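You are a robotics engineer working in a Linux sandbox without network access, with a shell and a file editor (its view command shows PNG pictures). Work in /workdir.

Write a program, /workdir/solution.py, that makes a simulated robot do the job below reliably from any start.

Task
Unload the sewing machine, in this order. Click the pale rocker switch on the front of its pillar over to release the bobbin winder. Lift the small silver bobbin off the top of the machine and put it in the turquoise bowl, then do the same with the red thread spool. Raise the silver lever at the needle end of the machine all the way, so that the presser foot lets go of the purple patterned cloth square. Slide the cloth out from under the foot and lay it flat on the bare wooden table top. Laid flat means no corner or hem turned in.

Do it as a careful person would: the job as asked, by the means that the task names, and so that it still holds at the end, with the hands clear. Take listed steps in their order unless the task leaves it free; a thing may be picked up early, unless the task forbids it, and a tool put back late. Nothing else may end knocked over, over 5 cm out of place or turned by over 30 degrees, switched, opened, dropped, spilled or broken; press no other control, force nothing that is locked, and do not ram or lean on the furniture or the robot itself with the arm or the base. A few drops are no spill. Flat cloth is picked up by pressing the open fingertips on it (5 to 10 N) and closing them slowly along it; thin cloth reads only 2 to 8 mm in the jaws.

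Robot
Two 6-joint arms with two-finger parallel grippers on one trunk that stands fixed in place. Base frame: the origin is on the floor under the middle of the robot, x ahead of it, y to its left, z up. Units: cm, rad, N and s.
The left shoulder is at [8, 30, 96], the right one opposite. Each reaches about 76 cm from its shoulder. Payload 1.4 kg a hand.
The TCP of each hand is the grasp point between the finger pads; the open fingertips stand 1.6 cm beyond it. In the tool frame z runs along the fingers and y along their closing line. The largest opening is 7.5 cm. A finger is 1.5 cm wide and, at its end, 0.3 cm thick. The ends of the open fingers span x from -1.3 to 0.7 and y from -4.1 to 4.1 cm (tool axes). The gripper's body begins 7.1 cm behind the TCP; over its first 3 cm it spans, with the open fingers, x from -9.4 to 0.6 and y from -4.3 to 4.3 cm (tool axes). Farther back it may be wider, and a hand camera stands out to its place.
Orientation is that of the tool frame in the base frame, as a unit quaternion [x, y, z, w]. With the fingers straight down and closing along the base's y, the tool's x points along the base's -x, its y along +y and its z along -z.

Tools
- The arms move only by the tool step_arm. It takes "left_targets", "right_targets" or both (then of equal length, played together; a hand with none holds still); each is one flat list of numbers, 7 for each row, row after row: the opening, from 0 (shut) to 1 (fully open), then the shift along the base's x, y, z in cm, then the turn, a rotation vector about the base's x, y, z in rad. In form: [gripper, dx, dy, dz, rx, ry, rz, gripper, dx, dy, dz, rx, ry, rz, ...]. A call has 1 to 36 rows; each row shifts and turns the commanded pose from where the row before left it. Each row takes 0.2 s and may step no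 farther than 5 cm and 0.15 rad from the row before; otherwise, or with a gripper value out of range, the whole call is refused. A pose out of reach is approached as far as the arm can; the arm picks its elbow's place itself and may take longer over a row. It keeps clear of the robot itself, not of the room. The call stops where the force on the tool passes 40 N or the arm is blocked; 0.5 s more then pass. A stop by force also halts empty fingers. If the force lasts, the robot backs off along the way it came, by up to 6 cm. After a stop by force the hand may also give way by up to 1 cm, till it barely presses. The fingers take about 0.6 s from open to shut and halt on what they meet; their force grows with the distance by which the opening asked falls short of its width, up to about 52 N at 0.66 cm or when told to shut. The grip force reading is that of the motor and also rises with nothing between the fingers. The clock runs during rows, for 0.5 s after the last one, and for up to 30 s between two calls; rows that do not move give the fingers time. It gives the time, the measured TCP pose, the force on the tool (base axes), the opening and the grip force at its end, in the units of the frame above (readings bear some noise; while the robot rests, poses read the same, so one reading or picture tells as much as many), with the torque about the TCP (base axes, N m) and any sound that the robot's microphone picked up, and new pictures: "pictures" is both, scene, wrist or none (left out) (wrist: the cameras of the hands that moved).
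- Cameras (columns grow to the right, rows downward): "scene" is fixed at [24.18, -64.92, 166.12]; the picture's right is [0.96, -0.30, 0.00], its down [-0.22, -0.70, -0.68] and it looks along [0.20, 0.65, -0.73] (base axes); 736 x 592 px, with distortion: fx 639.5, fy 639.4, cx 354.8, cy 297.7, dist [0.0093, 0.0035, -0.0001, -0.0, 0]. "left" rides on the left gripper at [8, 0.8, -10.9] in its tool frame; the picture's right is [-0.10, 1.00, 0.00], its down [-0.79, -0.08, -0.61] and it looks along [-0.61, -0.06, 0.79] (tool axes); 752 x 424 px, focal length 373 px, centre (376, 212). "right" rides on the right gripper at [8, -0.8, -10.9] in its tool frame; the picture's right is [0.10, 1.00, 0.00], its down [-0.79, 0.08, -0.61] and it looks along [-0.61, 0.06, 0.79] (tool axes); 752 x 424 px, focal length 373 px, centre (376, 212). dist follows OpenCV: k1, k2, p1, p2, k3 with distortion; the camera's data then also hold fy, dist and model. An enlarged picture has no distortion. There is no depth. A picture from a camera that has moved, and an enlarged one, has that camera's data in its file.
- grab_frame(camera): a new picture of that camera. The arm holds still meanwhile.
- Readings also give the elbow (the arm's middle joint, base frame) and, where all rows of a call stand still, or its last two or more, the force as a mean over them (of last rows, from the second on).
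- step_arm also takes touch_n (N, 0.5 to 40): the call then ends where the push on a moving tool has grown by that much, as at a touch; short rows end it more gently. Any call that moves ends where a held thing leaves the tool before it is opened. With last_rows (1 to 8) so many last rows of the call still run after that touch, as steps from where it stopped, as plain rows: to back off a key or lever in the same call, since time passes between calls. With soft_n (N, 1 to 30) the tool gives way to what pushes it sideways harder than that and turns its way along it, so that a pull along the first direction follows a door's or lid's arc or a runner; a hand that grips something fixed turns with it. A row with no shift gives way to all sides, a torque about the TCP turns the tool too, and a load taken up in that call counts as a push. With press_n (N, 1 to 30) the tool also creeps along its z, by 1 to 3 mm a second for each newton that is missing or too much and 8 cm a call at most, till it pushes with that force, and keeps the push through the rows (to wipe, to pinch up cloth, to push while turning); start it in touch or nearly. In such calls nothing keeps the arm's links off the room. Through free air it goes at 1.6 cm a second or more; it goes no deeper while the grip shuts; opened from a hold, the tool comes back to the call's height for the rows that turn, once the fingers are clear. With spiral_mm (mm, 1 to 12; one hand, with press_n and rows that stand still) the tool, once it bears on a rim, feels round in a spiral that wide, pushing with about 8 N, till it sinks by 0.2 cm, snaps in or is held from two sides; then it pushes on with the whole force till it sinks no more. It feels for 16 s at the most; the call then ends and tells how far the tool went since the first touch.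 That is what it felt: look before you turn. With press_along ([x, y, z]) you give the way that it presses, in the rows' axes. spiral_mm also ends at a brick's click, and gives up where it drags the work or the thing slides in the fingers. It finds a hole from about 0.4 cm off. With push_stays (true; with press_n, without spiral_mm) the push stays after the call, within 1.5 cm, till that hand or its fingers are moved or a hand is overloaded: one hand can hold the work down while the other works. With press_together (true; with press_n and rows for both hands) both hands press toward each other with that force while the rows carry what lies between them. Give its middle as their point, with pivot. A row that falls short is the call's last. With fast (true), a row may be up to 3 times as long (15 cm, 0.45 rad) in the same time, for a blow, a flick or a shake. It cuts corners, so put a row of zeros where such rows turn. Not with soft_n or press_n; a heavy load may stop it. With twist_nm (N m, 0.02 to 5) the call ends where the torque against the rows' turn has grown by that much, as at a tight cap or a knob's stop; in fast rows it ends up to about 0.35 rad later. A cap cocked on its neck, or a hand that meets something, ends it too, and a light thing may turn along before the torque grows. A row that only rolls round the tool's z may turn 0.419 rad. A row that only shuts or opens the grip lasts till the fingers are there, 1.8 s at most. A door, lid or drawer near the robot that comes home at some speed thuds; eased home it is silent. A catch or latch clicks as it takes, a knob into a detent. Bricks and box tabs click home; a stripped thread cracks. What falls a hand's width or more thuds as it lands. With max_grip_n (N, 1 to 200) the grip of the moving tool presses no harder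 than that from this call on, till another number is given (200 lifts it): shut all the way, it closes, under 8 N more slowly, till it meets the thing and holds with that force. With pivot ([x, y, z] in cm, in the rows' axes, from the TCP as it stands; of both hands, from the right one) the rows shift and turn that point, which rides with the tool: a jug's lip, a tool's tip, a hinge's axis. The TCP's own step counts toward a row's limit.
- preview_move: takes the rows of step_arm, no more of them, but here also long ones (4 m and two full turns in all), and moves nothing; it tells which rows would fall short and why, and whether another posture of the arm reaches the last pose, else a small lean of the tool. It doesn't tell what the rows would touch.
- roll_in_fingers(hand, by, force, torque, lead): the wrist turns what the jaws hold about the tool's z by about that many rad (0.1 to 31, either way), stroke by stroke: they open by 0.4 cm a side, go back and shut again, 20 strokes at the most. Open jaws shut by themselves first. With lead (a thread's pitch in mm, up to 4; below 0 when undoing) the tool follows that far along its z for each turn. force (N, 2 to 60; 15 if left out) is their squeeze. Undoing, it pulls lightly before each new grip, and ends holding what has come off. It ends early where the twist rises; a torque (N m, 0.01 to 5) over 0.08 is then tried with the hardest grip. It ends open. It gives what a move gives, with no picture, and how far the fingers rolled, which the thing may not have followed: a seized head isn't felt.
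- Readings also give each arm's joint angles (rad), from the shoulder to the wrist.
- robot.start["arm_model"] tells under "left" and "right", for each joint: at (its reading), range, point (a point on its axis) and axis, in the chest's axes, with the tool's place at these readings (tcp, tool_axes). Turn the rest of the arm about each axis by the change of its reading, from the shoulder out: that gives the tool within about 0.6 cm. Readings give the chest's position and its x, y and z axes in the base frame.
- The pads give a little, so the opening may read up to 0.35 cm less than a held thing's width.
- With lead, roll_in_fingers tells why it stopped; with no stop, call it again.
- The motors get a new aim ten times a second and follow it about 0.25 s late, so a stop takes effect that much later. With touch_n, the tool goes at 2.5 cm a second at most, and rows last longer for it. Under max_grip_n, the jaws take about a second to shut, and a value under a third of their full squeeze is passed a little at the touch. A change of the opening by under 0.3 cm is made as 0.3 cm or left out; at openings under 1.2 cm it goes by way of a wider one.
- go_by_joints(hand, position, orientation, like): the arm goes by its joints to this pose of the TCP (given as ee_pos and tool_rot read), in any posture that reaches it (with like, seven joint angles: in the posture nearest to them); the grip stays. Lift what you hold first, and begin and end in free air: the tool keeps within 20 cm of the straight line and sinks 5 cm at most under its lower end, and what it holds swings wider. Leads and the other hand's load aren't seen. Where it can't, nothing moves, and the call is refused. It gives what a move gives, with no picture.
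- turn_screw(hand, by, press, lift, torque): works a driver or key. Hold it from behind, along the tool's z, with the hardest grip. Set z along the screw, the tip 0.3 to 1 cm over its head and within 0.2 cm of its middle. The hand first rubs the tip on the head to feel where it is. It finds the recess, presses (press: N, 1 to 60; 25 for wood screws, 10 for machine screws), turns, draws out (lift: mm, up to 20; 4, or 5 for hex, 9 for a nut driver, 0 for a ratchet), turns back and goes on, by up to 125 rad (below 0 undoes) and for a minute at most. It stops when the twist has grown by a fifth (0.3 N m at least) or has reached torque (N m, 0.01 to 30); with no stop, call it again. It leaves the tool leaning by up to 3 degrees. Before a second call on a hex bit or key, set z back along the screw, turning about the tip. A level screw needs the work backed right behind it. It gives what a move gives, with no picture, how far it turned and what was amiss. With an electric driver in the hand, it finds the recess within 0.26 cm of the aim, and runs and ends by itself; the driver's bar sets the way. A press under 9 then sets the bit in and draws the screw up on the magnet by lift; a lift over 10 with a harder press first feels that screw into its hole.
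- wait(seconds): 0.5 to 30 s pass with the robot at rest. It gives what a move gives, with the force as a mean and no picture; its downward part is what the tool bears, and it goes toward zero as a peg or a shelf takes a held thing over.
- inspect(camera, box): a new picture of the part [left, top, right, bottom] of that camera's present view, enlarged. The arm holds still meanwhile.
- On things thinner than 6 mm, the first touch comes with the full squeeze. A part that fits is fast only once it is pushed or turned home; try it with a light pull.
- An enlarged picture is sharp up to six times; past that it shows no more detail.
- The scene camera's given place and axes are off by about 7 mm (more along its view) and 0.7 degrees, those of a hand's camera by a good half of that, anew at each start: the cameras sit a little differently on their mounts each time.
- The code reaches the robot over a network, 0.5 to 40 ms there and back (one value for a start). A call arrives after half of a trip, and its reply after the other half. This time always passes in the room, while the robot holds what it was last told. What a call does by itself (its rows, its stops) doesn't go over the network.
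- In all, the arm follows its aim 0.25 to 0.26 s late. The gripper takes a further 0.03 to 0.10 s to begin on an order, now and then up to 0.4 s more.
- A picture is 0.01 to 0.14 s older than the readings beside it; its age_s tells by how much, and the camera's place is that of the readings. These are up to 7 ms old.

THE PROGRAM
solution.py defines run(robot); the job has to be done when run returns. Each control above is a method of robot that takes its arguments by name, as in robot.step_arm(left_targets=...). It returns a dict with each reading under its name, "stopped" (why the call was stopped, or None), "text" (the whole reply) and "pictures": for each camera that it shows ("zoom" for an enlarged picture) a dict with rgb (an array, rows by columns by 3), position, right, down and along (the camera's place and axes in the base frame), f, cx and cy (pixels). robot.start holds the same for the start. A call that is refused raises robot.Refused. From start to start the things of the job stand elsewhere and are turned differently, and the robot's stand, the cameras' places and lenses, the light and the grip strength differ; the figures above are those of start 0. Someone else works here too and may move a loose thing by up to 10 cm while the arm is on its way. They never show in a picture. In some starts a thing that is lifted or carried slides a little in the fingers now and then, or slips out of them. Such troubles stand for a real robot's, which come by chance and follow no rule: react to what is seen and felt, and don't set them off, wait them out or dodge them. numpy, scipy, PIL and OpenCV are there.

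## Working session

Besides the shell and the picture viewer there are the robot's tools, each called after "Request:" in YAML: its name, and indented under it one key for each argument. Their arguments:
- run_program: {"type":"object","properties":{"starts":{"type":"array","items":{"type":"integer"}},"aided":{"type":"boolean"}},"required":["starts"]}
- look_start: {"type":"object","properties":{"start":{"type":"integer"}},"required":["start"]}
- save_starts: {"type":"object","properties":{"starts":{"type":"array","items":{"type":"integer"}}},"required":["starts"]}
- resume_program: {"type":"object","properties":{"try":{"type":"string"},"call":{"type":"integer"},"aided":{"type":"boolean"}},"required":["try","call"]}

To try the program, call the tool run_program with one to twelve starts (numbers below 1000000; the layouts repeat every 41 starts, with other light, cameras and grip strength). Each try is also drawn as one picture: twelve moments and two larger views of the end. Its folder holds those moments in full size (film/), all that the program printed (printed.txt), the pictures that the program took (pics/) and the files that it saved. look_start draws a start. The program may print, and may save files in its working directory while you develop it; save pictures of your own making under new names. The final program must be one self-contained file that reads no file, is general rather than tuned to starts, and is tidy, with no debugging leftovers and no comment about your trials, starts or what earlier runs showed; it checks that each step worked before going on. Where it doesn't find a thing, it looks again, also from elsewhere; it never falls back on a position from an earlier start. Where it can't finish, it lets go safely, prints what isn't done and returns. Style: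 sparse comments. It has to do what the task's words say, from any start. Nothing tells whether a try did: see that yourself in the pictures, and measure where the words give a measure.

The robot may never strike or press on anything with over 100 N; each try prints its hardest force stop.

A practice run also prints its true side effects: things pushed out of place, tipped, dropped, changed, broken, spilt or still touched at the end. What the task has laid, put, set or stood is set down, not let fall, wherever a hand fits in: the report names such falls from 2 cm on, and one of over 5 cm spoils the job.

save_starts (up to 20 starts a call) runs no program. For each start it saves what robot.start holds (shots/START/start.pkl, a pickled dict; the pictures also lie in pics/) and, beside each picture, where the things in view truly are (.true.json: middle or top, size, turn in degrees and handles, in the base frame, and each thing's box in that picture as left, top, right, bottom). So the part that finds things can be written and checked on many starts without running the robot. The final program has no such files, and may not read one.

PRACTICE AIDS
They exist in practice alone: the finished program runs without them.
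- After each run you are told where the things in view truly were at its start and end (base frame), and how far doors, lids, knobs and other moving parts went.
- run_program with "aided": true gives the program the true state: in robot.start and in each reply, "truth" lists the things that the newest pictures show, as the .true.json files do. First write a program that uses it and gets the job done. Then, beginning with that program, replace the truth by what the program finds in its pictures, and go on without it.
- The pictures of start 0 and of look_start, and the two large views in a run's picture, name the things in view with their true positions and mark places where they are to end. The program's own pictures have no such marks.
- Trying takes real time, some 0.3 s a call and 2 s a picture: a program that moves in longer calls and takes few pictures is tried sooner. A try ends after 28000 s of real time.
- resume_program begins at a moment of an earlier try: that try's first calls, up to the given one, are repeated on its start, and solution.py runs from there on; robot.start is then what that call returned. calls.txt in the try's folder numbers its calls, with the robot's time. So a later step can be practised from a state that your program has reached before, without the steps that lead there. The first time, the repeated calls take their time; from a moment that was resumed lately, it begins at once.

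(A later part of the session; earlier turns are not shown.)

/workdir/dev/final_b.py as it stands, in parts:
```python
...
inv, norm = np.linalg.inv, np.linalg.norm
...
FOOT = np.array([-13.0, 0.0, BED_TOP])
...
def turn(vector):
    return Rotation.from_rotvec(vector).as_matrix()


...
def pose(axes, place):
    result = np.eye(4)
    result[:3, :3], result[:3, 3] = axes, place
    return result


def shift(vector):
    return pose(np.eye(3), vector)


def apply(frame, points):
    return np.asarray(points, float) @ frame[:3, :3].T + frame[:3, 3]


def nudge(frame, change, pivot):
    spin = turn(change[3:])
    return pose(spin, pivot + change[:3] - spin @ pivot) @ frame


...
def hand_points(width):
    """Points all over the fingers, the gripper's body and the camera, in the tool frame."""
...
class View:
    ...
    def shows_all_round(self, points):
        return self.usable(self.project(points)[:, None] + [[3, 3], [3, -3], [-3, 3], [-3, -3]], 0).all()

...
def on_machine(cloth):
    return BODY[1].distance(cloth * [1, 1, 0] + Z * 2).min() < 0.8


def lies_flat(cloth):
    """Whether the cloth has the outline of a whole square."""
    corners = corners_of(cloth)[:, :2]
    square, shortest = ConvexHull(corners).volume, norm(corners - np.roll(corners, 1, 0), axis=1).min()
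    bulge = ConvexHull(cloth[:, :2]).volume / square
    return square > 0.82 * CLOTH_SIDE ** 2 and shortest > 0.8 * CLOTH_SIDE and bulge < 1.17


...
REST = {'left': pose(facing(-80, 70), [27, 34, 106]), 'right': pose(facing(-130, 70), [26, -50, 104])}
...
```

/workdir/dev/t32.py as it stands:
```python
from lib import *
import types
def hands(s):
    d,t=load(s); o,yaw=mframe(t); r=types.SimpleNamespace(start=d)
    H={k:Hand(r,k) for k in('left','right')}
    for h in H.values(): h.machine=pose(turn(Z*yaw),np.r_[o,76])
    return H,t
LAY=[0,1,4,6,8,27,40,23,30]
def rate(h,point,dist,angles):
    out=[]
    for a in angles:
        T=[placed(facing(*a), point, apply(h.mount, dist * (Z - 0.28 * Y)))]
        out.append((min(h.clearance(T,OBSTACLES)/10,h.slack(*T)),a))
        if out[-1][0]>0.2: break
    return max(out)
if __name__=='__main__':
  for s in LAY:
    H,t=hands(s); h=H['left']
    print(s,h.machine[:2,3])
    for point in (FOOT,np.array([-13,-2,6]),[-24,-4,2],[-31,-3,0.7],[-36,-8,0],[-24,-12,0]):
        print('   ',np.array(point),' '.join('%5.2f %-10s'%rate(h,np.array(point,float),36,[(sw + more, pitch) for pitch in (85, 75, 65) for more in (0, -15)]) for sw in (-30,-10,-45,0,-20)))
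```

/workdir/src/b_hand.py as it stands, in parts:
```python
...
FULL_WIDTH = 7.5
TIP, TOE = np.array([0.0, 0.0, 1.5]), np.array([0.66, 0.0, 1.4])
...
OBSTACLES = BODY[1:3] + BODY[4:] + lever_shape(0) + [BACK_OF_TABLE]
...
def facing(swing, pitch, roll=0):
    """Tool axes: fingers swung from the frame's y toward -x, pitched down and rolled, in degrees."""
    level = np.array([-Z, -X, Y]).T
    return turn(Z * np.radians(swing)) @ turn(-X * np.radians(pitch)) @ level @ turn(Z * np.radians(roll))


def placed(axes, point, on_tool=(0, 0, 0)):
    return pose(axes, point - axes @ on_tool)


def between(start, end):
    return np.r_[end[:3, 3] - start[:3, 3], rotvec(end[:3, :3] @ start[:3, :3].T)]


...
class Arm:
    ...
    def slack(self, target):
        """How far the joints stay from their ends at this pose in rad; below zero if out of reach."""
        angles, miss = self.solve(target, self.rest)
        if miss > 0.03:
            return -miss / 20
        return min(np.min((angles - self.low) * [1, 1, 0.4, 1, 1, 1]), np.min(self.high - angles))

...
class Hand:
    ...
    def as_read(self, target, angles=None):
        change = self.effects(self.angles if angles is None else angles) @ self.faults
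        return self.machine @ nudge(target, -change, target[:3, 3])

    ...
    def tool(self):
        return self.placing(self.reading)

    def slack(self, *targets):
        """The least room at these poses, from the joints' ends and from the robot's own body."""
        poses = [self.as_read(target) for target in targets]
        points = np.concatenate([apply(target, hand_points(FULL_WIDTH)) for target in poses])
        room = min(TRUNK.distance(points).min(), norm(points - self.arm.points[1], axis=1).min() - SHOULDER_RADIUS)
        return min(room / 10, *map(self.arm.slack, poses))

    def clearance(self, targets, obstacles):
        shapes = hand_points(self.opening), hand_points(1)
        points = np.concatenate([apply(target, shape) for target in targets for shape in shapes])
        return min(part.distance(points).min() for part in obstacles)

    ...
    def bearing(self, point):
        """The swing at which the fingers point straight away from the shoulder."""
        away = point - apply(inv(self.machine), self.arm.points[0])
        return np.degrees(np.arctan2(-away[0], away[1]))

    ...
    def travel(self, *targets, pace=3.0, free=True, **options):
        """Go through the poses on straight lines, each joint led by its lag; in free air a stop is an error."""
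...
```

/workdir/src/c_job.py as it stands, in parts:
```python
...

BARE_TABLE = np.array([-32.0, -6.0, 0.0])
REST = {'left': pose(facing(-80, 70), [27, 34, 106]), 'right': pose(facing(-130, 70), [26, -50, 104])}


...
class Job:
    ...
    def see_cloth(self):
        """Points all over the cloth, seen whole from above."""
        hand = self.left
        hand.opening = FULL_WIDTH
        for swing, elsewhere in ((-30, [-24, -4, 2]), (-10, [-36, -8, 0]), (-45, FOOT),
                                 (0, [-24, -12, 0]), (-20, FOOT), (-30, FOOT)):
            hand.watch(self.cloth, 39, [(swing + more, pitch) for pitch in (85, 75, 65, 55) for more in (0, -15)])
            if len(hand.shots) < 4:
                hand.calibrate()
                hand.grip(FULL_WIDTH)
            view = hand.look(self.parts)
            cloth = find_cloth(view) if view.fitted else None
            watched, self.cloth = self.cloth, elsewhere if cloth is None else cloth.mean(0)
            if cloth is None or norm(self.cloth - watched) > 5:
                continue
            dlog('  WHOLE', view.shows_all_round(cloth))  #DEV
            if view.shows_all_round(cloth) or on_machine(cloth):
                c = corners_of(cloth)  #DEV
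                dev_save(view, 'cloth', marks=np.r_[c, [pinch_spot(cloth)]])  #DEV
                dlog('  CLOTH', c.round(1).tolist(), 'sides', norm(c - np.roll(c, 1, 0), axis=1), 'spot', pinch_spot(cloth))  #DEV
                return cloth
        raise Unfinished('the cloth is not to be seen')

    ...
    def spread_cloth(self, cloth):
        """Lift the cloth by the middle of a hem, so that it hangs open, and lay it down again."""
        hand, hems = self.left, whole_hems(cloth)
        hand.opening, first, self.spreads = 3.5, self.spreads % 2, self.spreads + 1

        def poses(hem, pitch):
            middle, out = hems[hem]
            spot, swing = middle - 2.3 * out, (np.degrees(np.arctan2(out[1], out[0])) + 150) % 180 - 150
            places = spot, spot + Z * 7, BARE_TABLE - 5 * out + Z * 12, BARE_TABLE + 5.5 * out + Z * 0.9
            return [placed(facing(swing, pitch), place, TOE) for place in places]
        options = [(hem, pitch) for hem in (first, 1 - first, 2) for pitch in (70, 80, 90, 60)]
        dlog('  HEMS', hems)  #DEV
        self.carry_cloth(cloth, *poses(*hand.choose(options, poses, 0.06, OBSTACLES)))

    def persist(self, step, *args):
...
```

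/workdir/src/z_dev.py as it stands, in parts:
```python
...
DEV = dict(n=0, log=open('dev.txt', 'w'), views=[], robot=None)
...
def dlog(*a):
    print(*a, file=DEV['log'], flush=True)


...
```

```bash
cd /workdir && cat build.py && cat dev/res.sh dev/var.sh && cat src/z_dev.py | head -150; cat dev/x17.py
```

```text
"""build.py final | dev [extra.py [state.pkl]]"""
import sys, glob, base64
mode = sys.argv[1]
text = ''.join(open(f).read() for f in sorted(glob.glob('/workdir/src/[a-y]_*.py')))
if mode == 'final':
    text = ''.join(l for l in text.splitlines(True) if not l.rstrip().endswith('#DEV'))
else:
    text += open('/workdir/src/z_dev.py').read()
    if len(sys.argv) > 3:
        text += '\nBLOB = %r\n' % base64.b64encode(open(sys.argv[3], 'rb').read())
    if len(sys.argv) > 2:
        text += '\n' + open(sys.argv[2]).read()
open('/workdir/solution.py', 'w').write(text)
compile(text, 'solution.py', 'exec')
print(len(text.splitlines()), 'lines')
#!/bin/bash
# res.sh RUN STATE [xN] : build for resuming, print the call number
cd /workdir
python3 build.py dev dev/${3:-x0}.py runs/$1/state_$2.pkl
t=$(grep -a "=== STATE $2 time" runs/$1/dev.txt | tail -1 | awk '{print ($(NF-1)>$NF)?$(NF-1):$NF}')
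grep -a -A2 " $t s" runs/$1/calls.txt
#!/bin/bash
# var.sh RUN STATE xN 'python line'
cd /workdir
python3 - "$3" "$4" <<'P'
import sys
t=open('dev/%s.py'%sys.argv[1]).read().replace('#VAR',sys.argv[2])
open('dev/xv.py','w').write(t)
P
bash dev/res.sh $1 $2 xv | head -2


import time, os
DEV = dict(n=0, log=open('dev.txt', 'w'), views=[], robot=None)
np.set_printoptions(precision=2, suppress=True, linewidth=200)


def dlog(*a):
    print(*a, file=DEV['log'], flush=True)


def dev_step(hand, steps, options):
    r = hand.reply
    total = np.sum(steps, 0)
    sound = [l for l in r['text'].splitlines() if 'sound' in l.lower() or 'hear' in l.lower()]
    t = hand.tool
    dlog('t%.1f' % r['time'], hand.side[0], len(steps), 'd', total[:3], '%.0f' % np.degrees(norm(total[3:])), {k: np.round(v, 1).tolist() for k, v in options.items()} or '', '->', t[:3, 3],
         'pitch %.0f' % np.degrees(-np.arcsin(t[2, 2])), 'w', hand.width, 'g', r[hand.side + '_finger_force'], 'F', hand.machine[:3, :3].T @ r[hand.side + '_contact_force'], r['stopped'] or '', *sound)
    more = [l for l in r['text'].splitlines() if not l.startswith(('left_', 'right_', 'chest', 'time', 'right joints', 'left joints', 'heard', 'stopped', 'stops so far'))]
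    if more:
        dlog('   TEXT', more)


def dev_save(view, name, parts=(), frame=None, marks=()):
    DEV['n'] += 1
    im = np.ascontiguousarray((255 * (view.raw / 255.) ** 0.75).astype(np.uint8))
    if len(parts):
        for p in Edges(view, view.frame if frame is None else frame, parts, (), 4).pixels:
            cv2.circle(im, tuple(p.round().astype(int)), 0, (0, 255, 0), -1)
    for p in marks:
        cv2.circle(im, tuple(np.clip(view.project(p), -999, 9999).round().astype(int)), 3, (255, 255, 0), 1)
    if view.size[0] == 752:
        im = np.ascontiguousarray(im[::-1, ::-1])
    cv2.putText(im, '%d %s' % (DEV['n'], name), (4, 16), 0, 0.55, (255, 255, 0), 2)
    cv2.imwrite('v%03d.jpg' % DEV['n'], im[..., ::-1], [1, 92])
    with open('v%03d.pkl' % DEV['n'], 'wb') as f:
        pickle.dump(dict(png=cv2.imencode('.png', view.raw)[1], f=view.f, centre=view.centre, given=view.given, frame=view.frame, free=np.packbits(view.free), name=name), f)
    return DEV['n']


def dev_look(hand, view, parts, support, before):
    n = dev_save(view, 'q%.2f' % support, parts)
    dlog('  look v%d q %.2f' % (n, support), 'moved', hand.tool[:3, 3] - before[:3, 3], 'joints', np.degrees(hand.faults[:6]).round(1), 'at', hand.tool[:3, 3])


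def dev_mount(hand, shots, mount, support):
    for view, parts in shots:
        n = dev_save(view, 'mount %.2f' % support, parts, mount)
    o = offset(mount, hand.given_mount, hand.given_mount[:3, 3])
    dlog('  mount v%d q %.2f' % (n, support), o[:3], np.degrees(o[3:]))


def dev_truth(job, *names):
    if 'truth' not in job.robot.start and BLOB is None:
        return
    r = job.robot.grab_frame(camera='scene')
    dev_save(View(r['pictures']['scene']), 'scene')
    t = r.get('truth')
    if not t:
        return
    t = {x['name']: x for x in (t if isinstance(t, list) else t['things'])}
    if 'sewing machine' in t:
        m = t['sewing machine']
        DEV['M'] = pose(turn(Z * np.radians(m['yaw'])), np.r_[m['centre'][:2], 76])
    M = DEV.get('M', job.right.machine)
    for name in names:
        for k, x in t.items():
            if name == k:
                dlog('  TRUTH', k, apply(inv(M), x['centre']), {a: x[a] for a in ('now', 'tilt', 'lies_open', 'top_z') if a in x}, apply(inv(M), x['own_corners']).round(1).tolist() if 'own_corners' in x else '')


def dev_pack(v):
    return dict(jpg=cv2.imencode('.png', v.raw)[1], f=v.f, centre=v.centre, given=v.given, frame=v.frame, free=np.packbits(v.free))


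def dev_unpack(d):
    g = d['given']
    v = View(dict(rgb=cv2.imdecode(d['jpg'], 1), f=d['f'], cx=d['centre'][0] + .5, cy=d['centre'][1] + .5, right=g[:3, 0], down=g[:3, 1], along=g[:3, 2], position=g[:3, 3]))
    v.frame, v.free = d['frame'], np.unpackbits(d['free'])[:v.free.size].reshape(v.free.shape)
    return v


def dev_state(job, name):
    if name.isdigit():
        DEV['step'] = int(name)
    hands = {h.side: {k: v for k, v in h.__dict__.items() if k not in ('robot', 'reply', 'arm', 'shots')} for h in (job.left, job.right)}
    arms = {h.side: h.arm.__dict__ for h in (job.left, job.right)}
    rest = {k: v for k, v in job.__dict__.items() if k not in ('robot', 'left', 'right', 'before') and not isinstance(v, (View, Hand))}
    before = [dev_pack(v) for v in getattr(job, 'before', [[]])[0]]
    DEV['states'] = DEV.get('states', 0) + 1
    name = name if not os.path.exists('state_%s.pkl' % name) else '%s%d' % (name, DEV['states'])
    pickle.dump(dict(hands=hands, arms=arms, rest=rest, M=DEV.get('M'), step=DEV.get('step', 0), before=before), open('state_%s.pkl' % name, 'wb'))
    dlog('=== STATE', name, 'time', job.right.reply['time'], job.left.reply['time'])


BLOB = None


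def dev_start(job):
    if BLOB is None:
        return 0
    import base64
    s = pickle.loads(base64.b64decode(BLOB))
    job.__dict__.update(s['rest'])
    job.before = [dev_unpack(d) for d in s['before']], job.bowl
    for side in ('left', 'right'):
        h = getattr(job, side)
        h.__dict__.update(s['hands'][side])
        h.arm.__dict__.update(s['arms'][side])
    if s['M'] is not None:
        DEV['M'] = s['M']
    DEV['step'] = s['step']
    return s['step']


class Hand(Hand):
    def __init__(self, robot, side):
        if BLOB is None:
            return super().__init__(robot, side)
        self.robot, self.arm, self.reply, self.shots = robot, Arm.__new__(Arm), dict(time=0, stopped=None), []


def dev_cloth(job):
    pass
FORCE, WIDE, ROWS, STEADY = 3.5, 5, 9, False
#VAR
def run(robot):
    job = Job(robot)
    dev_start(job)
    hand = job.left
    hand.note(robot.start)
    dev_truth(job, 'unsewn pot holder')
    hand.stroke(FORCE, 1.3, WIDE)
    hand.travel(shift(Z * 3 - hand.tool[:3, 2] * 3) @ hand.tool)
    hand.shots = [0] * 4
    job.cloth = np.array([-32, -4, 0.7])
    lies_flat(job.see_cloth())
    dev_truth(job, 'unsewn pot holder')
```

```bash
cd /workdir && cat > dev/x20.py <<'E'
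def run(robot):
    import re
    M = pose(turn(Z*np.radians(-45)), [58, 2.8, 76])
    now = pose(Rotation.from_quat(robot.start['left_tool_rot']).as_matrix(), robot.start['left_ee_pos'])
    mount = pose(np.c_[[-0.10, 1.00, 0.00], [-0.79, -0.08, -0.61], [-0.61, -0.06, 0.79]], [8, 0.8, -10.9])
    point = np.array([-34.3, -5.7, 0.7])
    print(now[:3, 3])
    first = True
    for d in (39, 34):
      for a in [(-61, 70), (-61, 85), (-45, 75), (-45, 85), (-30, 75), (-30, 85), (-30, 95), (-30, 65), (-10, 75), (-10, 85), (0, 65), (20, 75), (-90, 85)]:
        T = M @ placed(facing(*a), point, apply(mount, d * (Z - .25 * Y)))
        rows = np.c_[np.ones(8), [between(now, T) / 8] * 8].ravel().tolist()
        r = robot.preview_move(left_targets=rows)
        print(d, a, T[:3, 3], r['text'][:330].replace('\n', ' '))
E
python3 build.py dev dev/x20.py
```

```text
1507 lines
```

Request:
resume_program:
  try: "064_start1238"
  call: 125

```text
start 1238: the program ran to its end; ended at 174 s after 26 calls; force stops 0; side effects: none; picture: runs/065_start1238/film.png
truly, at the start (base frame, cm): bobbin winder clutch middle [62.8, -7.9, 95.0], turned to 16.0 degrees (shut 0.0, open 16.0); bobbin middle [66.8, -6.0, 101.2], turned -135.0 degrees; turquoise bowl middle [51.1, -19.8, 78.5], turned 33.0 degrees; red thread spool middle [61.5, -0.7, 102.4], turned -135.0 degrees; presser foot lever middle [46.3, 16.2, 90.3], turned to 50.0 degrees (shut 0.0, open 50.0); unsewn pot holder middle [48.2, 10.3, 81.8], its own corners [[38.8, 10.7, 81.9], [47.7, 1.4, 81.8], [57.2, 9.9, 81.8], [48.4, 19.1, 81.8]], 100% lying open; mending table top [33.2, 29.0, 76.0], turned -45.0 degrees; iron heat dial middle [37.8, 42.8, 83.9], turned to 0.0 degrees (shut 0.0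, open 270.0); iron middle [36.8, 43.8, 83.6], turned -45.0 degrees; presser foot middle [49.2, 12.5, 83.7], slid to 1.2 (shut 0.0, open 1.2); thread tension knob middle [45.7, 9.7, 94.5], turned to 0.0 degrees (shut 0.0, open 240.0); blue thread spool middle [63.6, -28.3, 78.2], turned -135.0 degrees; stitch length knob middle [62.4, -8.3, 89.0], turned to 0.0 degrees (shut 0.0, open 180.0); sewing machine middle [58.0, 2.8, 88.7], turned -45.0 degrees; thread drawer middle [62.5, -16.7, 62.8], slid to 0.0 (shut 0.0, open 32.8); sewing machine flywheel middle [70.4, -9.5, 96.5], turned to -0.0 degrees (shut 0.0, open 360.0)
truly, at the end (base frame, cm): bobbin winder clutch middle [62.8, -7.9, 95.1], turned to 0.0 degrees (shut 0.0, open 16.0); turquoise bowl middle [51.4, -19.7, 78.5], turned 32.0 degrees; red thread spool middle [51.1, -20.0, 78.9], turned -122.0 degrees; presser foot lever middle [45.8, 16.8, 92.0], turned to 0.0 degrees (shut 0.0, open 50.0); unsewn pot holder middle [31.2, 22.5, 76.4], its own corners [[23.9, 28.4, 76.6], [25.7, 15.9, 76.3], [38.3, 16.8, 76.3], [36.3, 29.3, 76.3]], 100% lying open; iron heat dial middle [37.8, 42.8, 83.9], turned to 0.0 degrees (shut 0.0, open 270.0); iron middle [36.8, 43.8, 83.6], turned -45.0 degrees; presser foot middle [49.2, 12.5, 84.9], slid to 0.0 (shut 0.0, open 1.2); thread tension knob middle [45.7, 9.7, 94.5], turned to 0.0 degrees (shut 0.0, open 240.0); sewing machine middle [58.0, 2.8, 88.7], turned -45.0 degrees; iron cord middle [25.3, 66.9, 80.9]
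truly, parts that move: bobbin winder clutch turns from 0 (shut) to 16 (open) degrees: 16 at the start, 0 to 16 on the way, 0 at the end; presser foot lever turns from 0 (shut) to 50 (open) degrees: 50 at the start, -0 to 50 on the way, 0 at the end; iron heat dial turns from 0 (shut) to 270 (open) degrees: 0 at the start, 0 to 0 on the way, 0 at the end; presser foot slides from 0 (shut) to 12 (open) mm: 12 at the start, 0 to 12 on the way, 0 at the end; thread tension knob turns from 0 (shut) to 240 (open) degrees: 0 at the start, 0 to 0 on the way, 0 at the end; stitch length knob turns from 0 (shut) to 180 (open) degrees: 0 at the start, 0 to 0 on the way, 0 at the end; thread drawer slides from 0 (shut) to 328 (open) mm: 0 at the start, 0 to 0 on the way, 0 at the end; sewing machine flywheel turns from 0 (shut) to 360 (open) degrees: -0 at the start, -0 to -0 on the way, -0 at the end
[28.43 22.86 85.23]
39 (-61, 70) [14.12 28.29 98.23] left hand would fall short: row 4, 5, 6, 7, 8 (row 4: the arm would meet the robot's body; short by 2.3 cm and 0.035 rad; another posture of the arm reaches the last pose)
39 (-61, 85) [ 20.01  26.6  101.75] every row is in reach
39 (-45, 75) [15.21 23.78 99.58] every row is in reach
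39 (-45, 85) [ 19.41  23.78 101.75] every row is in reach
39 (-30, 75) [15.51 20.   99.58] every row is in reach
39 (-30, 85) [ 19.56  21.09 101.75] every row is in reach
39 (-30, 95) [ 23.91  22.26 103.16] left hand would fall short: row 8 (row 8: joint 4 at its end (1 is at the shoulder); short by 1.1 cm and 0.035 rad; no clear posture reaches the last pose from here; it does with the tool turned by [-0.244, -0.07, 0.017] rad about the base axes)
39 (-30, 65) [11.88 19.03 96.72] every row is in reach
39 (-10, 75) [17.4  15.33 99.58] every row is in reach
39 (-10, 85) [ 20.83  17.73 101.75] every row is in reach
39 (0, 65) [16.27 10.65 96.72] every row is in reach
39 (20, 75) [22.9  10.2  99.58] every row is in reach
39 (-90, 85) [ 22.96  30.85 101.75] every row is in reach
34 (-61, 70) [17.48 27.12 94.51] left hand would fall short: row 4, 5, 6, 7, 8 (row 4: the arm would meet the robot's body; short by 0.7 cm and 0.017 rad; no clear posture reaches the last pose from here; it does with the tool turned by [-0.122, 0.227, -0.07] rad about the base axes)
34 (-61, 85) [22.33 25.72 97.24] every row is in reach
34 (-45, 75) [18.42 23.58 95.57] every row is in reach
34 (-45, 85) [21.87 23.58 97.24] every row is in reach
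34 (-30, 75) [18.66 20.64 95.57] every row is in reach
34 (-30, 85) [21.99 21.53 97.24] every row is in reach
34 (-30, 95) [25.55 22.49 98.29] every row is in reach
34 (-30, 65) [15.66 19.84 93.32] every row is in reach
34 (-10, 75) [20.14 17.   95.57] every row is in reach
34 (-10, 85) [22.97 18.98 97.24] every row is in reach
34 (0, 65) [19.14 13.24 93.32] every row is in reach
34 (20, 75) [24.44 13.03 95.57] every row is in reach
34 (-90, 85) [24.56 28.97 97.24] every row is in reach
```

```bash
cd /workdir/dev; cat > t44.py <<'E'
from t32 import *
def pick(h,start,point,dist,angles,half):
    angles=angles+[(h.bearing(point),p) for p in (70,60,50,42)]
    out=[]
    for a in angles:
        T=placed(facing(*a), point, apply(h.mount, dist * (Z - .25 * Y)))
        P=[T]+[nudge(start,between(start,T)*k,start[:3,3]) for k in half]
        out.append((min(h.clearance(P,OBSTACLES)/10,h.slack(*P)),a,T))
        if out[-1][0]>0.2: break
    r,a,T=max(out,key=lambda o:o[0])
    path=[nudge(start,between(start,T)*k,start[:3,3]) for k in np.linspace(0.1,1,10)]
    sh=min(norm(apply(h.as_read(p),hand_points(FULL_WIDTH))-h.arm.points[1],axis=1).min() for p in path)
    return r,a,T,sh
def show(x): return '%5.2f %-10s sh%4.1f'%(x[0],np.round(x[1]).astype(int),x[3])
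for s in LAY:
    H,t=hands(s); h=H['left']; print(s)
    opts=lambda sw:[(sw + more, pitch) for pitch in (85, 75, 65, 55) for more in (0, -15)]
    rest=inv(h.machine)@REST['left']
    end=placed(facing(-75,58),[-37,-7,0.9],TOE); end=shift(Z*3-end[:3,2]*3)@end
    for name,start,point in (('foot',rest,FOOT),('laid',end,np.array([-32,-4.5,.7])),('laid2',end,np.array([-34.3,-5.7,.7])),('laid3',end,np.array([-36,-8,.7]))):
        print('  ',name.ljust(6),' | '.join(show(pick(h,start,point,39,opts(-30),half)) for half in ((),(0.5,),(0.35,0.7))))
    h=H['right']
    for half in ((),(0.5,)):
        start=pose(facing(-15,35),[5,-19,24]); line=''
        for point in ([22, -10, 0], [-20, -10, 0], [4, -14, 0]):
            point=np.array(point,float); sw=h.bearing(point)
            x=pick(h,start,point,42,[(sw / 2, 100), (sw, 100), (sw / 2, 90), (sw, 90), (sw, 80)],half); start=x[2]; line+=show(x)+' | '
        print('   survey',line)
E
python3 t44.py
```

```text
0
   foot    0.38 [-45  65]  sh17.8 |  0.34 [-45  65]  sh17.8 |  0.30 [-45  65]  sh17.8
   laid    0.28 [-30  75]  sh11.7 |  0.28 [-30  75]  sh11.7 |  0.28 [-30  75]  sh11.7
   laid2   0.25 [-30  75]  sh11.0 |  0.25 [-30  75]  sh11.0 |  0.25 [-30  75]  sh11.0
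   laid3   0.22 [-30  75]  sh10.6 |  0.22 [-30  75]  sh10.6 |  0.22 [-30  75]  sh10.6
   survey  0.47 [-42  60]  sh28.5 |  0.49 [-4 70]    sh19.7 |  0.48 [-31  70]  sh19.8 | 
   survey  0.47 [-42  60]  sh28.5 |  0.49 [-4 70]    sh19.7 |  0.48 [-31  70]  sh19.8 | 
1
   foot    0.38 [-45  55]  sh17.4 |  0.38 [-45  55]  sh17.4 |  0.38 [-45  55]  sh17.4
   laid    0.23 [-30  75]  sh21.5 |  0.23 [-30  75]  sh21.5 |  0.23 [-30  75]  sh21.5
   laid2   0.24 [-30  75]  sh20.9 |  0.24 [-30  75]  sh20.9 |  0.24 [-30  75]  sh20.9
   laid3   0.24 [-30  75]  sh20.4 |  0.24 [-30  75]  sh20.4 |  0.24 [-30  75]  sh20.4
   survey  0.28 [-48  60]  sh35.3 |  0.49 [-15  70]  sh20.8 |  0.41 [-39  70]  sh21.2 | 
   survey  0.28 [-48  60]  sh35.3 |  0.48 [-15  70]  sh20.8 |  0.41 [-39  70]  sh21.2 | 
4
   foot    0.38 [-45  65]  sh17.2 |  0.30 [-45  65]  sh17.2 |  0.27 [-45  65]  sh17.2
   laid    0.23 [-45  75]  sh 6.3 |  0.23 [-45  75]  sh 6.3 |  0.23 [-30  65]  sh 7.4
   laid2   0.23 [-76  70]  sh 1.4 |  0.18 [-45  75]  sh 5.9 |  0.16 [-30  65]  sh 7.2
   laid3   0.16 [-80  70]  sh 0.7 |  0.12 [-45  75]  sh 5.9 |  0.10 [-30  75]  sh 7.0
   survey  0.38 [-42  70]  sh25.2 |  0.48 [ 2 70]    sh15.9 |  0.49 [-29  70]  sh15.6 | 
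   survey  0.38 [-42  70]  sh25.2 |  0.48 [ 2 70]    sh15.9 |  0.48 [-29  70]  sh15.6 | 
6
   foot    0.30 [-30  65]  sh17.8 |  0.30 [-30  65]  sh17.8 |  0.29 [-30  65]  sh17.8
   laid    0.30 [-30  75]  sh 7.9 |  0.23 [-30  75]  sh 7.9 |  0.21 [-30  75]  sh 7.9
   laid2   0.26 [-30  75]  sh 6.9 |  0.14 [-45  85]  sh 8.9 |  0.14 [-45  85]  sh 8.9
   laid3   0.21 [-30  75]  sh 5.9 |  0.12 [-45  85]  sh 7.9 |  0.12 [-45  85]  sh 7.9
   survey  0.46 [-36  60]  sh29.2 |  0.47 [ 1 70]    sh23.4 |  0.46 [-24  70]  sh23.3 | 
   survey  0.46 [-36  60]  sh29.2 |  0.47 [ 1 70]    sh23.4 |  0.46 [-24  70]  sh23.3 | 
8
   foot    0.29 [-30  65]  sh17.3 |  0.28 [-30  65]  sh17.3 |  0.26 [-30  65]  sh17.3
   laid    0.23 [-61  70]  sh 0.8 |  0.06 [-30  85]  sh 2.9 | -0.23 [-30  55]  sh 3.1
   laid2   0.12 [-45  75]  sh 0.6 | -0.01 [-30  85]  sh 2.1 | -0.22 [-30  55]  sh 3.1
   laid3   0.04 [-30  75]  sh 1.2 | -0.03 [-30  65]  sh 1.9 | -0.25 [-30  55]  sh 3.2
   survey  0.35 [-35  70]  sh26.6 |  0.49 [ 7 70]    sh20.2 |  0.49 [-21  70]  sh18.5 | 
   survey  0.35 [-35  70]  sh26.6 |  0.48 [ 7 70]    sh20.2 |  0.49 [-21  70]  sh18.5 | 
27
   foot    0.22 [-45  65]  sh17.8 |  0.22 [-45  65]  sh17.8 |  0.22 [-45  65]  sh17.8
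   laid    0.23 [-30  75]  sh16.8 |  0.23 [-30  75]  sh16.8 |  0.23 [-30  75]  sh16.8
   laid2   0.22 [-30  75]  sh16.4 |  0.22 [-30  75]  sh16.4 |  0.22 [-30  75]  sh16.4
   laid3   0.20 [-30  75]  sh16.2 |  0.20 [-30  75]  sh16.2 |  0.20 [-30  75]  sh16.2
   survey  0.48 [-48  60]  sh28.4 |  0.48 [-11  70]  sh16.4 |  0.48 [-38  70]  sh16.5 | 
   survey  0.48 [-48  60]  sh28.4 |  0.48 [-11  70]  sh16.4 |  0.48 [-38  70]  sh16.5 | 
40
   foot    0.27 [-45  65]  sh18.1 |  0.27 [-45  65]  sh18.1 |  0.27 [-45  65]  sh18.1
   laid    0.31 [-30  75]  sh17.4 |  0.31 [-30  75]  sh17.4 |  0.31 [-30  75]  sh17.4
   laid2   0.31 [-30  75]  sh16.5 |  0.31 [-30  75]  sh16.5 |  0.31 [-30  75]  sh16.5
   laid3   0.29 [-30  75]  sh15.7 |  0.29 [-30  75]  sh15.7 |  0.29 [-30  75]  sh15.7
   survey  0.28 [-43  60]  sh35.4 |  0.47 [-9 70]    sh24.3 |  0.38 [-33  70]  sh24.4 | 
   survey  0.28 [-43  60]  sh35.4 |  0.44 [-9 70]    sh24.3 |  0.38 [-33  70]  sh24.4 | 
23
   foot    0.50 [-30  55]  sh17.4 |  0.50 [-30  55]  sh17.4 |  0.45 [-30  55]  sh17.4
   laid    0.27 [-30  75]  sh29.1 |  0.27 [-30  75]  sh29.1 |  0.27 [-30  75]  sh29.1
   laid2   0.30 [-30  75]  sh27.8 |  0.30 [-30  75]  sh27.8 |  0.30 [-30  75]  sh27.8
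   laid3   0.33 [-30  75]  sh25.8 |  0.33 [-30  75]  sh25.8 |  0.33 [-30  75]  sh25.8
   survey  0.49 [-13  70]  sh17.0 |  0.46 [33 70]    sh17.6 |  0.46 [ 9 70]    sh14.6 | 
   survey  0.49 [-13  70]  sh17.0 |  0.46 [33 70]    sh17.6 |  0.46 [ 9 70]    sh14.6 | 
30
   foot    0.25 [-30  55]  sh17.1 |  0.25 [-30  55]  sh17.1 |  0.25 [-30  55]  sh17.1
   laid    0.25 [-30  75]  sh29.5 |  0.25 [-30  75]  sh29.5 |  0.25 [-30  75]  sh29.5
   laid2   0.31 [-30  75]  sh27.6 |  0.31 [-30  75]  sh27.6 |  0.31 [-30  75]  sh27.6
   laid3   0.35 [-30  75]  sh25.3 |  0.35 [-30  75]  sh25.3 |  0.35 [-30  75]  sh25.3
   survey  0.49 [-40  70]  sh13.7 |  0.40 [17 70]    sh12.6 |  0.34 [-21  70]  sh10.9 | 
   survey  0.49 [-40  70]  sh13.7 |  0.40 [17 70]    sh12.6 |  0.34 [-21  70]  sh10.9 | 
```

```bash
cd /workdir/dev; cat > t45.py <<'E'
from t32 import *
def pick(h,point,dist,angles):
    angles=angles+[(h.bearing(point),p) for p in (70,60,50,42)]
    out=[]
    for a in angles:
        T=placed(facing(*a), point, apply(h.mount, dist * (Z - .25 * Y)))
        out.append((min(h.clearance([T],OBSTACLES)/10,h.slack(T)),a,T))
        if out[-1][0]>0.2: break
    return max(out,key=lambda o:o[0])
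def leg(h,a,b):
    path=[nudge(a,between(a,b)*k,a[:3,3]) for k in np.linspace(0.1,1,10)]
    sh=min(norm(apply(h.as_read(p),hand_points(FULL_WIDTH))-h.arm.points[1],axis=1).min() for p in path)
    return 'sh%4.1f cl%4.1f j%5.2f'%(sh,h.clearance(path,OBSTACLES),min(h.arm.slack(h.as_read(p)) for p in path))
opts=lambda sw:[(sw + more, pitch) for pitch in (85, 75, 65, 55) for more in (0, -15)]
for s in LAY:
    H,t=hands(s); h=H['left']; print(s)
    ends=[placed(facing(sw,p),[-37,-7,0.9],TOE) for sw in (-75,-65,-50) for p in (58,65,75,85)]
    i=next((i for i,e in enumerate(ends) if h.slack(e)>0.15),int(np.argmax([h.slack(e) for e in ends]))); end=ends[i]
    end=shift(Z*3-end[:3,2]*3)@end
    W=[pick(h,np.array(p),39,opts(-30)) for p in ([-32,-4.5,.7],[-34.3,-5.7,.7])]
    print('  end',i,'watch',[np.round(w[1]).tolist() for w in W],' direct',[leg(h,end,w[2]) for w in W])
    for a,p in (((-30,80),[-34,-8,13]),((-30,80),[-34,-9,16]),((-20,75),[-33,-10,16])):
        V=pose(facing(*a),p)
        print('     ',a,p,leg(h,end,V),'|',' | '.join(leg(h,V,w[2]) for w in W))
E
python3 t45.py
```

```text
0
  end 0 watch [[-30, 75], [-30, 75]]  direct ['sh11.7 cl 9.0 j 0.28', 'sh11.0 cl 9.1 j 0.25']
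      (-30, 80) [-34, -8, 13] sh13.9 cl 5.4 j 0.57 | sh20.1 cl 6.6 j 0.28 | sh18.0 cl 6.7 j 0.25
      (-30, 80) [-34, -9, 16] sh13.7 cl 7.1 j 0.54 | sh20.1 cl 8.3 j 0.28 | sh18.0 cl 8.3 j 0.25
      (-20, 75) [-33, -10, 16] sh13.8 cl 7.9 j 0.56 | sh20.1 cl 9.0 j 0.28 | sh18.0 cl 9.1 j 0.25
1
  end 0 watch [[-30, 75], [-30, 75]]  direct ['sh21.5 cl 9.0 j 0.23', 'sh20.9 cl 9.1 j 0.24']
      (-30, 80) [-34, -8, 13] sh22.9 cl 5.4 j 0.40 | sh29.4 cl 6.6 j 0.23 | sh27.1 cl 6.8 j 0.24
      (-30, 80) [-34, -9, 16] sh22.8 cl 7.1 j 0.35 | sh29.4 cl 8.3 j 0.23 | sh27.1 cl 8.3 j 0.24
      (-20, 75) [-33, -10, 16] sh22.8 cl 7.9 j 0.37 | sh29.4 cl 9.0 j 0.23 | sh27.1 cl 9.1 j 0.24
4
  end 3 watch [[-45, 75], [-76.0, 70.0]]  direct ['sh10.1 cl 7.4 j 0.23', 'sh 5.6 cl 7.3 j 0.23']
      (-30, 80) [-34, -8, 13] sh11.7 cl 5.4 j 0.68 | sh13.2 cl 6.7 j 0.23 | sh 7.3 cl 6.2 j 0.23
      (-30, 80) [-34, -9, 16] sh11.7 cl 6.3 j 0.55 | sh13.2 cl 8.1 j 0.23 | sh 7.9 cl 7.7 j 0.23
      (-20, 75) [-33, -10, 16] sh11.7 cl 6.5 j 0.55 | sh13.2 cl 8.9 j 0.23 | sh 7.9 cl 8.8 j 0.23
6
  end 0 watch [[-30, 75], [-30, 75]]  direct ['sh 7.9 cl 9.0 j 0.30', 'sh 6.9 cl 9.1 j 0.26']
      (-30, 80) [-34, -8, 13] sh11.8 cl 5.4 j 0.51 | sh16.6 cl 6.6 j 0.30 | sh14.2 cl 6.8 j 0.26
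      (-30, 80) [-34, -9, 16] sh11.5 cl 7.1 j 0.51 | sh16.6 cl 8.3 j 0.30 | sh14.2 cl 8.3 j 0.26
      (-20, 75) [-33, -10, 16] sh11.5 cl 7.9 j 0.50 | sh16.6 cl 9.0 j 0.30 | sh14.2 cl 9.1 j 0.26
8
  end 3 watch [[-61.0, 70.0], [-45, 75]]  direct ['sh 4.7 cl 7.4 j 0.23', 'sh 5.7 cl 7.5 j 0.12']
      (-30, 80) [-34, -8, 13] sh 8.6 cl 5.4 j 0.71 | sh 6.7 cl 6.5 j 0.23 | sh 7.6 cl 6.9 j 0.12
      (-30, 80) [-34, -9, 16] sh 8.6 cl 6.3 j 0.58 | sh 7.6 cl 7.9 j 0.23 | sh 7.6 cl 8.2 j 0.12
      (-20, 75) [-33, -10, 16] sh 8.5 cl 6.5 j 0.59 | sh 7.6 cl 8.9 j 0.23 | sh 7.6 cl 9.1 j 0.12
27
  end 0 watch [[-30, 75], [-30, 75]]  direct ['sh16.8 cl 9.0 j 0.23', 'sh16.4 cl 9.1 j 0.22']
      (-30, 80) [-34, -8, 13] sh17.6 cl 5.4 j 0.54 | sh25.1 cl 6.6 j 0.23 | sh23.2 cl 6.7 j 0.22
      (-30, 80) [-34, -9, 16] sh17.5 cl 7.1 j 0.46 | sh25.1 cl 8.3 j 0.23 | sh23.2 cl 8.3 j 0.22
      (-20, 75) [-33, -10, 16] sh17.7 cl 7.9 j 0.46 | sh25.1 cl 9.0 j 0.23 | sh23.2 cl 9.1 j 0.22
40
  end 0 watch [[-30, 75], [-30, 75]]  direct ['sh17.4 cl 9.0 j 0.31', 'sh16.5 cl 9.1 j 0.31']
      (-30, 80) [-34, -8, 13] sh19.9 cl 5.4 j 0.48 | sh25.3 cl 6.6 j 0.31 | sh22.9 cl 6.8 j 0.31
      (-30, 80) [-34, -9, 16] sh19.8 cl 7.1 j 0.45 | sh25.3 cl 8.3 j 0.31 | sh22.9 cl 8.3 j 0.31
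      (-20, 75) [-33, -10, 16] sh19.9 cl 7.9 j 0.47 | sh25.3 cl 9.0 j 0.31 | sh22.9 cl 9.1 j 0.31
23
  end 0 watch [[-30, 75], [-30, 75]]  direct ['sh29.1 cl 9.0 j 0.27', 'sh27.8 cl 9.1 j 0.30']
      (-30, 80) [-34, -8, 13] sh36.9 cl 5.4 j-0.27 | sh29.1 cl 6.6 j 0.02 | sh27.8 cl 6.8 j 0.05
      (-30, 80) [-34, -9, 16] sh36.3 cl 7.1 j-0.22 | sh29.1 cl 8.3 j-0.04 | sh27.8 cl 8.3 j-0.02
      (-20, 75) [-33, -10, 16] sh34.4 cl 7.9 j 0.18 | sh29.1 cl 9.0 j 0.21 | sh27.8 cl 9.1 j 0.22
30
  end 0 watch [[-30, 75], [-30, 75]]  direct ['sh29.5 cl 9.0 j 0.25', 'sh27.6 cl 9.1 j 0.31']
      (-30, 80) [-34, -8, 13] sh35.5 cl 5.4 j-0.49 | sh30.3 cl 6.6 j-0.32 | sh28.0 cl 6.7 j-0.27
      (-30, 80) [-34, -9, 16] sh35.1 cl 7.1 j-0.48 | sh30.3 cl 8.3 j-0.33 | sh28.0 cl 8.3 j-0.29
      (-20, 75) [-33, -10, 16] sh34.6 cl 7.9 j-0.17 | sh30.3 cl 9.0 j 0.05 | sh28.0 cl 9.1 j 0.08
```

```bash
cd /workdir/dev; sed -i 's/for a,p in (((-30,80).*/for a,p in (((-20,65),[-32,-9,16]),((-25,68),[-33,-10,17]),((-20,68),[-32,-10,18])):/' t45.py; python3 t45.py | grep -v end
```

```text
0
      (-20, 65) [-32, -9, 16] sh13.9 cl 8.0 j 0.56 | sh20.1 cl 9.2 j 0.28 | sh18.0 cl 9.3 j 0.25
      (-25, 68) [-33, -10, 17] sh13.7 cl 8.3 j 0.56 | sh20.1 cl 9.9 j 0.28 | sh18.0 cl10.0 j 0.25
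      (-20, 68) [-32, -10, 18] sh13.8 cl 8.2 j 0.54 | sh20.1 cl10.0 j 0.28 | sh18.0 cl10.1 j 0.25
1
      (-20, 65) [-32, -9, 16] sh22.9 cl 8.0 j 0.40 | sh29.4 cl 9.2 j 0.23 | sh27.1 cl 9.3 j 0.24
      (-25, 68) [-33, -10, 17] sh22.8 cl 8.3 j 0.41 | sh29.4 cl 9.9 j 0.23 | sh27.1 cl10.0 j 0.24
      (-20, 68) [-32, -10, 18] sh22.9 cl 8.2 j 0.36 | sh29.4 cl10.0 j 0.23 | sh27.1 cl10.1 j 0.24
4
      (-20, 65) [-32, -9, 16] sh11.7 cl 6.6 j 0.62 | sh13.2 cl 9.1 j 0.23 | sh 7.5 cl 8.9 j 0.23
      (-25, 68) [-33, -10, 17] sh11.6 cl 6.8 j 0.58 | sh13.2 cl10.0 j 0.23 | sh 7.8 cl 9.9 j 0.23
      (-20, 68) [-32, -10, 18] sh11.7 cl 6.8 j 0.51 | sh13.2 cl 9.9 j 0.23 | sh 8.0 cl10.0 j 0.23
6
      (-20, 65) [-32, -9, 16] sh11.8 cl 8.0 j 0.49 | sh16.6 cl 9.2 j 0.30 | sh14.2 cl 9.3 j 0.26
      (-25, 68) [-33, -10, 17] sh11.5 cl 8.3 j 0.50 | sh16.6 cl 9.9 j 0.30 | sh14.2 cl10.0 j 0.26
      (-20, 68) [-32, -10, 18] sh11.5 cl 8.2 j 0.50 | sh16.6 cl10.0 j 0.30 | sh14.2 cl10.1 j 0.26
8
      (-20, 65) [-32, -9, 16] sh 8.4 cl 6.6 j 0.69 | sh 7.1 cl 9.0 j 0.23 | sh 7.6 cl 9.2 j 0.12
      (-25, 68) [-33, -10, 17] sh 8.2 cl 6.8 j 0.63 | sh 7.4 cl10.0 j 0.23 | sh 7.6 cl10.2 j 0.12
      (-20, 68) [-32, -10, 18] sh 8.4 cl 6.8 j 0.57 | sh 7.8 cl 9.9 j 0.23 | sh 7.6 cl10.0 j 0.12
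27
      (-20, 65) [-32, -9, 16] sh17.8 cl 8.0 j 0.52 | sh25.1 cl 9.2 j 0.23 | sh23.2 cl 9.3 j 0.22
      (-25, 68) [-33, -10, 17] sh17.7 cl 8.3 j 0.52 | sh25.1 cl 9.9 j 0.23 | sh23.2 cl10.0 j 0.22
      (-20, 68) [-32, -10, 18] sh17.8 cl 8.2 j 0.43 | sh25.1 cl10.0 j 0.23 | sh23.2 cl10.1 j 0.22
40
      (-20, 65) [-32, -9, 16] sh20.0 cl 8.0 j 0.51 | sh25.3 cl 9.2 j 0.31 | sh22.9 cl 9.3 j 0.31
      (-25, 68) [-33, -10, 17] sh19.8 cl 8.3 j 0.51 | sh25.3 cl 9.9 j 0.31 | sh22.9 cl10.0 j 0.31
      (-20, 68) [-32, -10, 18] sh19.9 cl 8.2 j 0.47 | sh25.3 cl10.0 j 0.31 | sh22.9 cl10.1 j 0.31
23
      (-20, 65) [-32, -9, 16] sh34.2 cl 8.0 j 0.32 | sh29.1 cl 9.2 j 0.27 | sh27.8 cl 9.3 j 0.30
      (-25, 68) [-33, -10, 17] sh33.7 cl 8.3 j 0.30 | sh29.1 cl 9.9 j 0.27 | sh27.8 cl10.1 j 0.30
      (-20, 68) [-32, -10, 18] sh33.9 cl 8.2 j 0.27 | sh29.1 cl10.0 j 0.27 | sh27.8 cl10.1 j 0.29
30
      (-20, 65) [-32, -9, 16] sh34.7 cl 8.0 j 0.21 | sh30.3 cl 9.2 j 0.22 | sh28.0 cl 9.3 j 0.24
      (-25, 68) [-33, -10, 17] sh34.4 cl 8.3 j 0.20 | sh30.3 cl 9.9 j 0.22 | sh28.0 cl10.0 j 0.23
      (-20, 68) [-32, -10, 18] sh34.5 cl 8.2 j 0.11 | sh30.3 cl10.0 j 0.15 | sh28.0 cl10.1 j 0.16
```

```bash
cd /workdir && cp -r src src_old4 && python3 - <<'E'
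p='src/c_job.py'; t=open(p).read()
def rep(a,b):
    global t
    assert t.count(a)==1,a
    t=t.replace(a,b)
rep("""BARE_TABLE = np.array([-32.0, -6.0, 0.0])
""","""BARE_TABLE = np.array([-32.0, -6.0, 0.0])
OVER_TABLE = pose(facing(-25, 68), BARE_TABLE + [-1, -4, 17])
""")
rep("if view.shows_all_round(cloth) or on_machine(cloth):","if view.shows_all_round(cloth) or on_machine(cloth) or lies_flat(cloth):")
rep("hand.travel(shift(Z * 3 - hand.tool[:3, 2] * 3) @ hand.tool)\n","hand.travel(shift(Z * 3 - hand.tool[:3, 2] * 3) @ hand.tool, OVER_TABLE)\n")
rep("""        dlog('  HEMS', hems)  #DEV
""","""        dlog('  HEMS', hems)  #DEV
        hand.travel(OVER_TABLE)
""")
rep('"""Points all over the cloth, seen whole from above."""','"""Points all over the cloth, from a view that shows enough of it to judge by."""')
open(p,'w').write(t)
E
cd dev; cat > t46.py <<'E'
from t32 import *
for s in LAY:
    H,t=hands(s); h=H['left']; line=''
    for spot,pitches in (([-15.5,-5,6.2],(50,35,22)),([-12,-4,6.2],(35,22)),([-25,-5,0.7],(58,75))):
        for p in pitches:
            a=placed(facing(-50,p),np.array(spot),TOE); h.opening=4.5
            c0=h.clearance([a],OBSTACLES[2:])
            a=shift(Z*3-a[:3,2]*3)@a
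            path=[nudge(a,between(a,OVER_TABLE)*k,a[:3,3]) for k in np.linspace(0,1,11)]
            line+=' | %4.1f %4.1f %5.2f'%(c0,h.clearance(path,OBSTACLES),h.slack(*path))
    print('%2d'%s,line)
E
python3 t46.py; cd ..; python3 build.py dev
```

```text
 0  | -1.2 -0.0  0.53 |  0.3  1.8  0.62 |  1.7  2.7  0.62 | -1.5 -0.5  0.60 | -0.2  0.7  0.62 |  3.0  3.0  0.62 |  0.7  0.4  0.51
 1  | -1.2 -0.0  0.22 |  0.3  1.8  0.41 |  1.7  2.7  0.41 | -1.5 -0.5  0.33 | -0.2  0.7  0.41 |  3.0  3.0  0.41 |  0.7  0.4  0.19
 4  | -1.2 -0.0  0.58 |  0.3  1.8  0.46 |  1.7  2.7  0.29 | -1.5 -0.5  0.56 | -0.2  0.7  0.41 |  3.0  3.0  0.30 |  0.7  0.4  0.58
 6  | -1.2 -0.0  0.61 |  0.3  1.8  0.69 |  1.7  2.7  0.66 | -1.5 -0.5  0.68 | -0.2  0.7  0.69 |  3.0  3.0  0.69 |  0.7  0.4  0.58
 8  | -1.2 -0.0  0.63 |  0.3  1.8  0.46 |  1.7  2.7  0.29 | -1.5 -0.5  0.56 | -0.2  0.7  0.41 |  3.0  3.0  0.30 |  0.7  0.4  0.63
27  | -1.2 -0.0  0.40 |  0.3  1.8  0.52 |  1.7  2.7  0.52 | -1.5 -0.5  0.48 | -0.2  0.7  0.52 |  3.0  3.0  0.52 |  0.7  0.4  0.41
40  | -1.2 -0.0  0.38 |  0.3  1.8  0.51 |  1.7  2.7  0.51 | -1.5 -0.5  0.47 | -0.2  0.7  0.51 |  3.0  3.0  0.51 |  0.7  0.4  0.33
23  | -1.2 -0.0  0.27 |  0.3  1.8  0.30 |  1.7  2.7  0.30 | -1.5 -0.5  0.30 | -0.2  0.7  0.30 |  3.0  3.0  0.30 |  0.7  0.4 -0.88
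30  | -1.2 -0.0 -0.65 |  0.3  1.8  0.20 |  1.7  2.7  0.20 | -1.5 -0.5  0.18 | -0.2  0.7  0.20 |  3.0  3.0  0.20 |  0.7  0.4 -1.33
1494 lines
```

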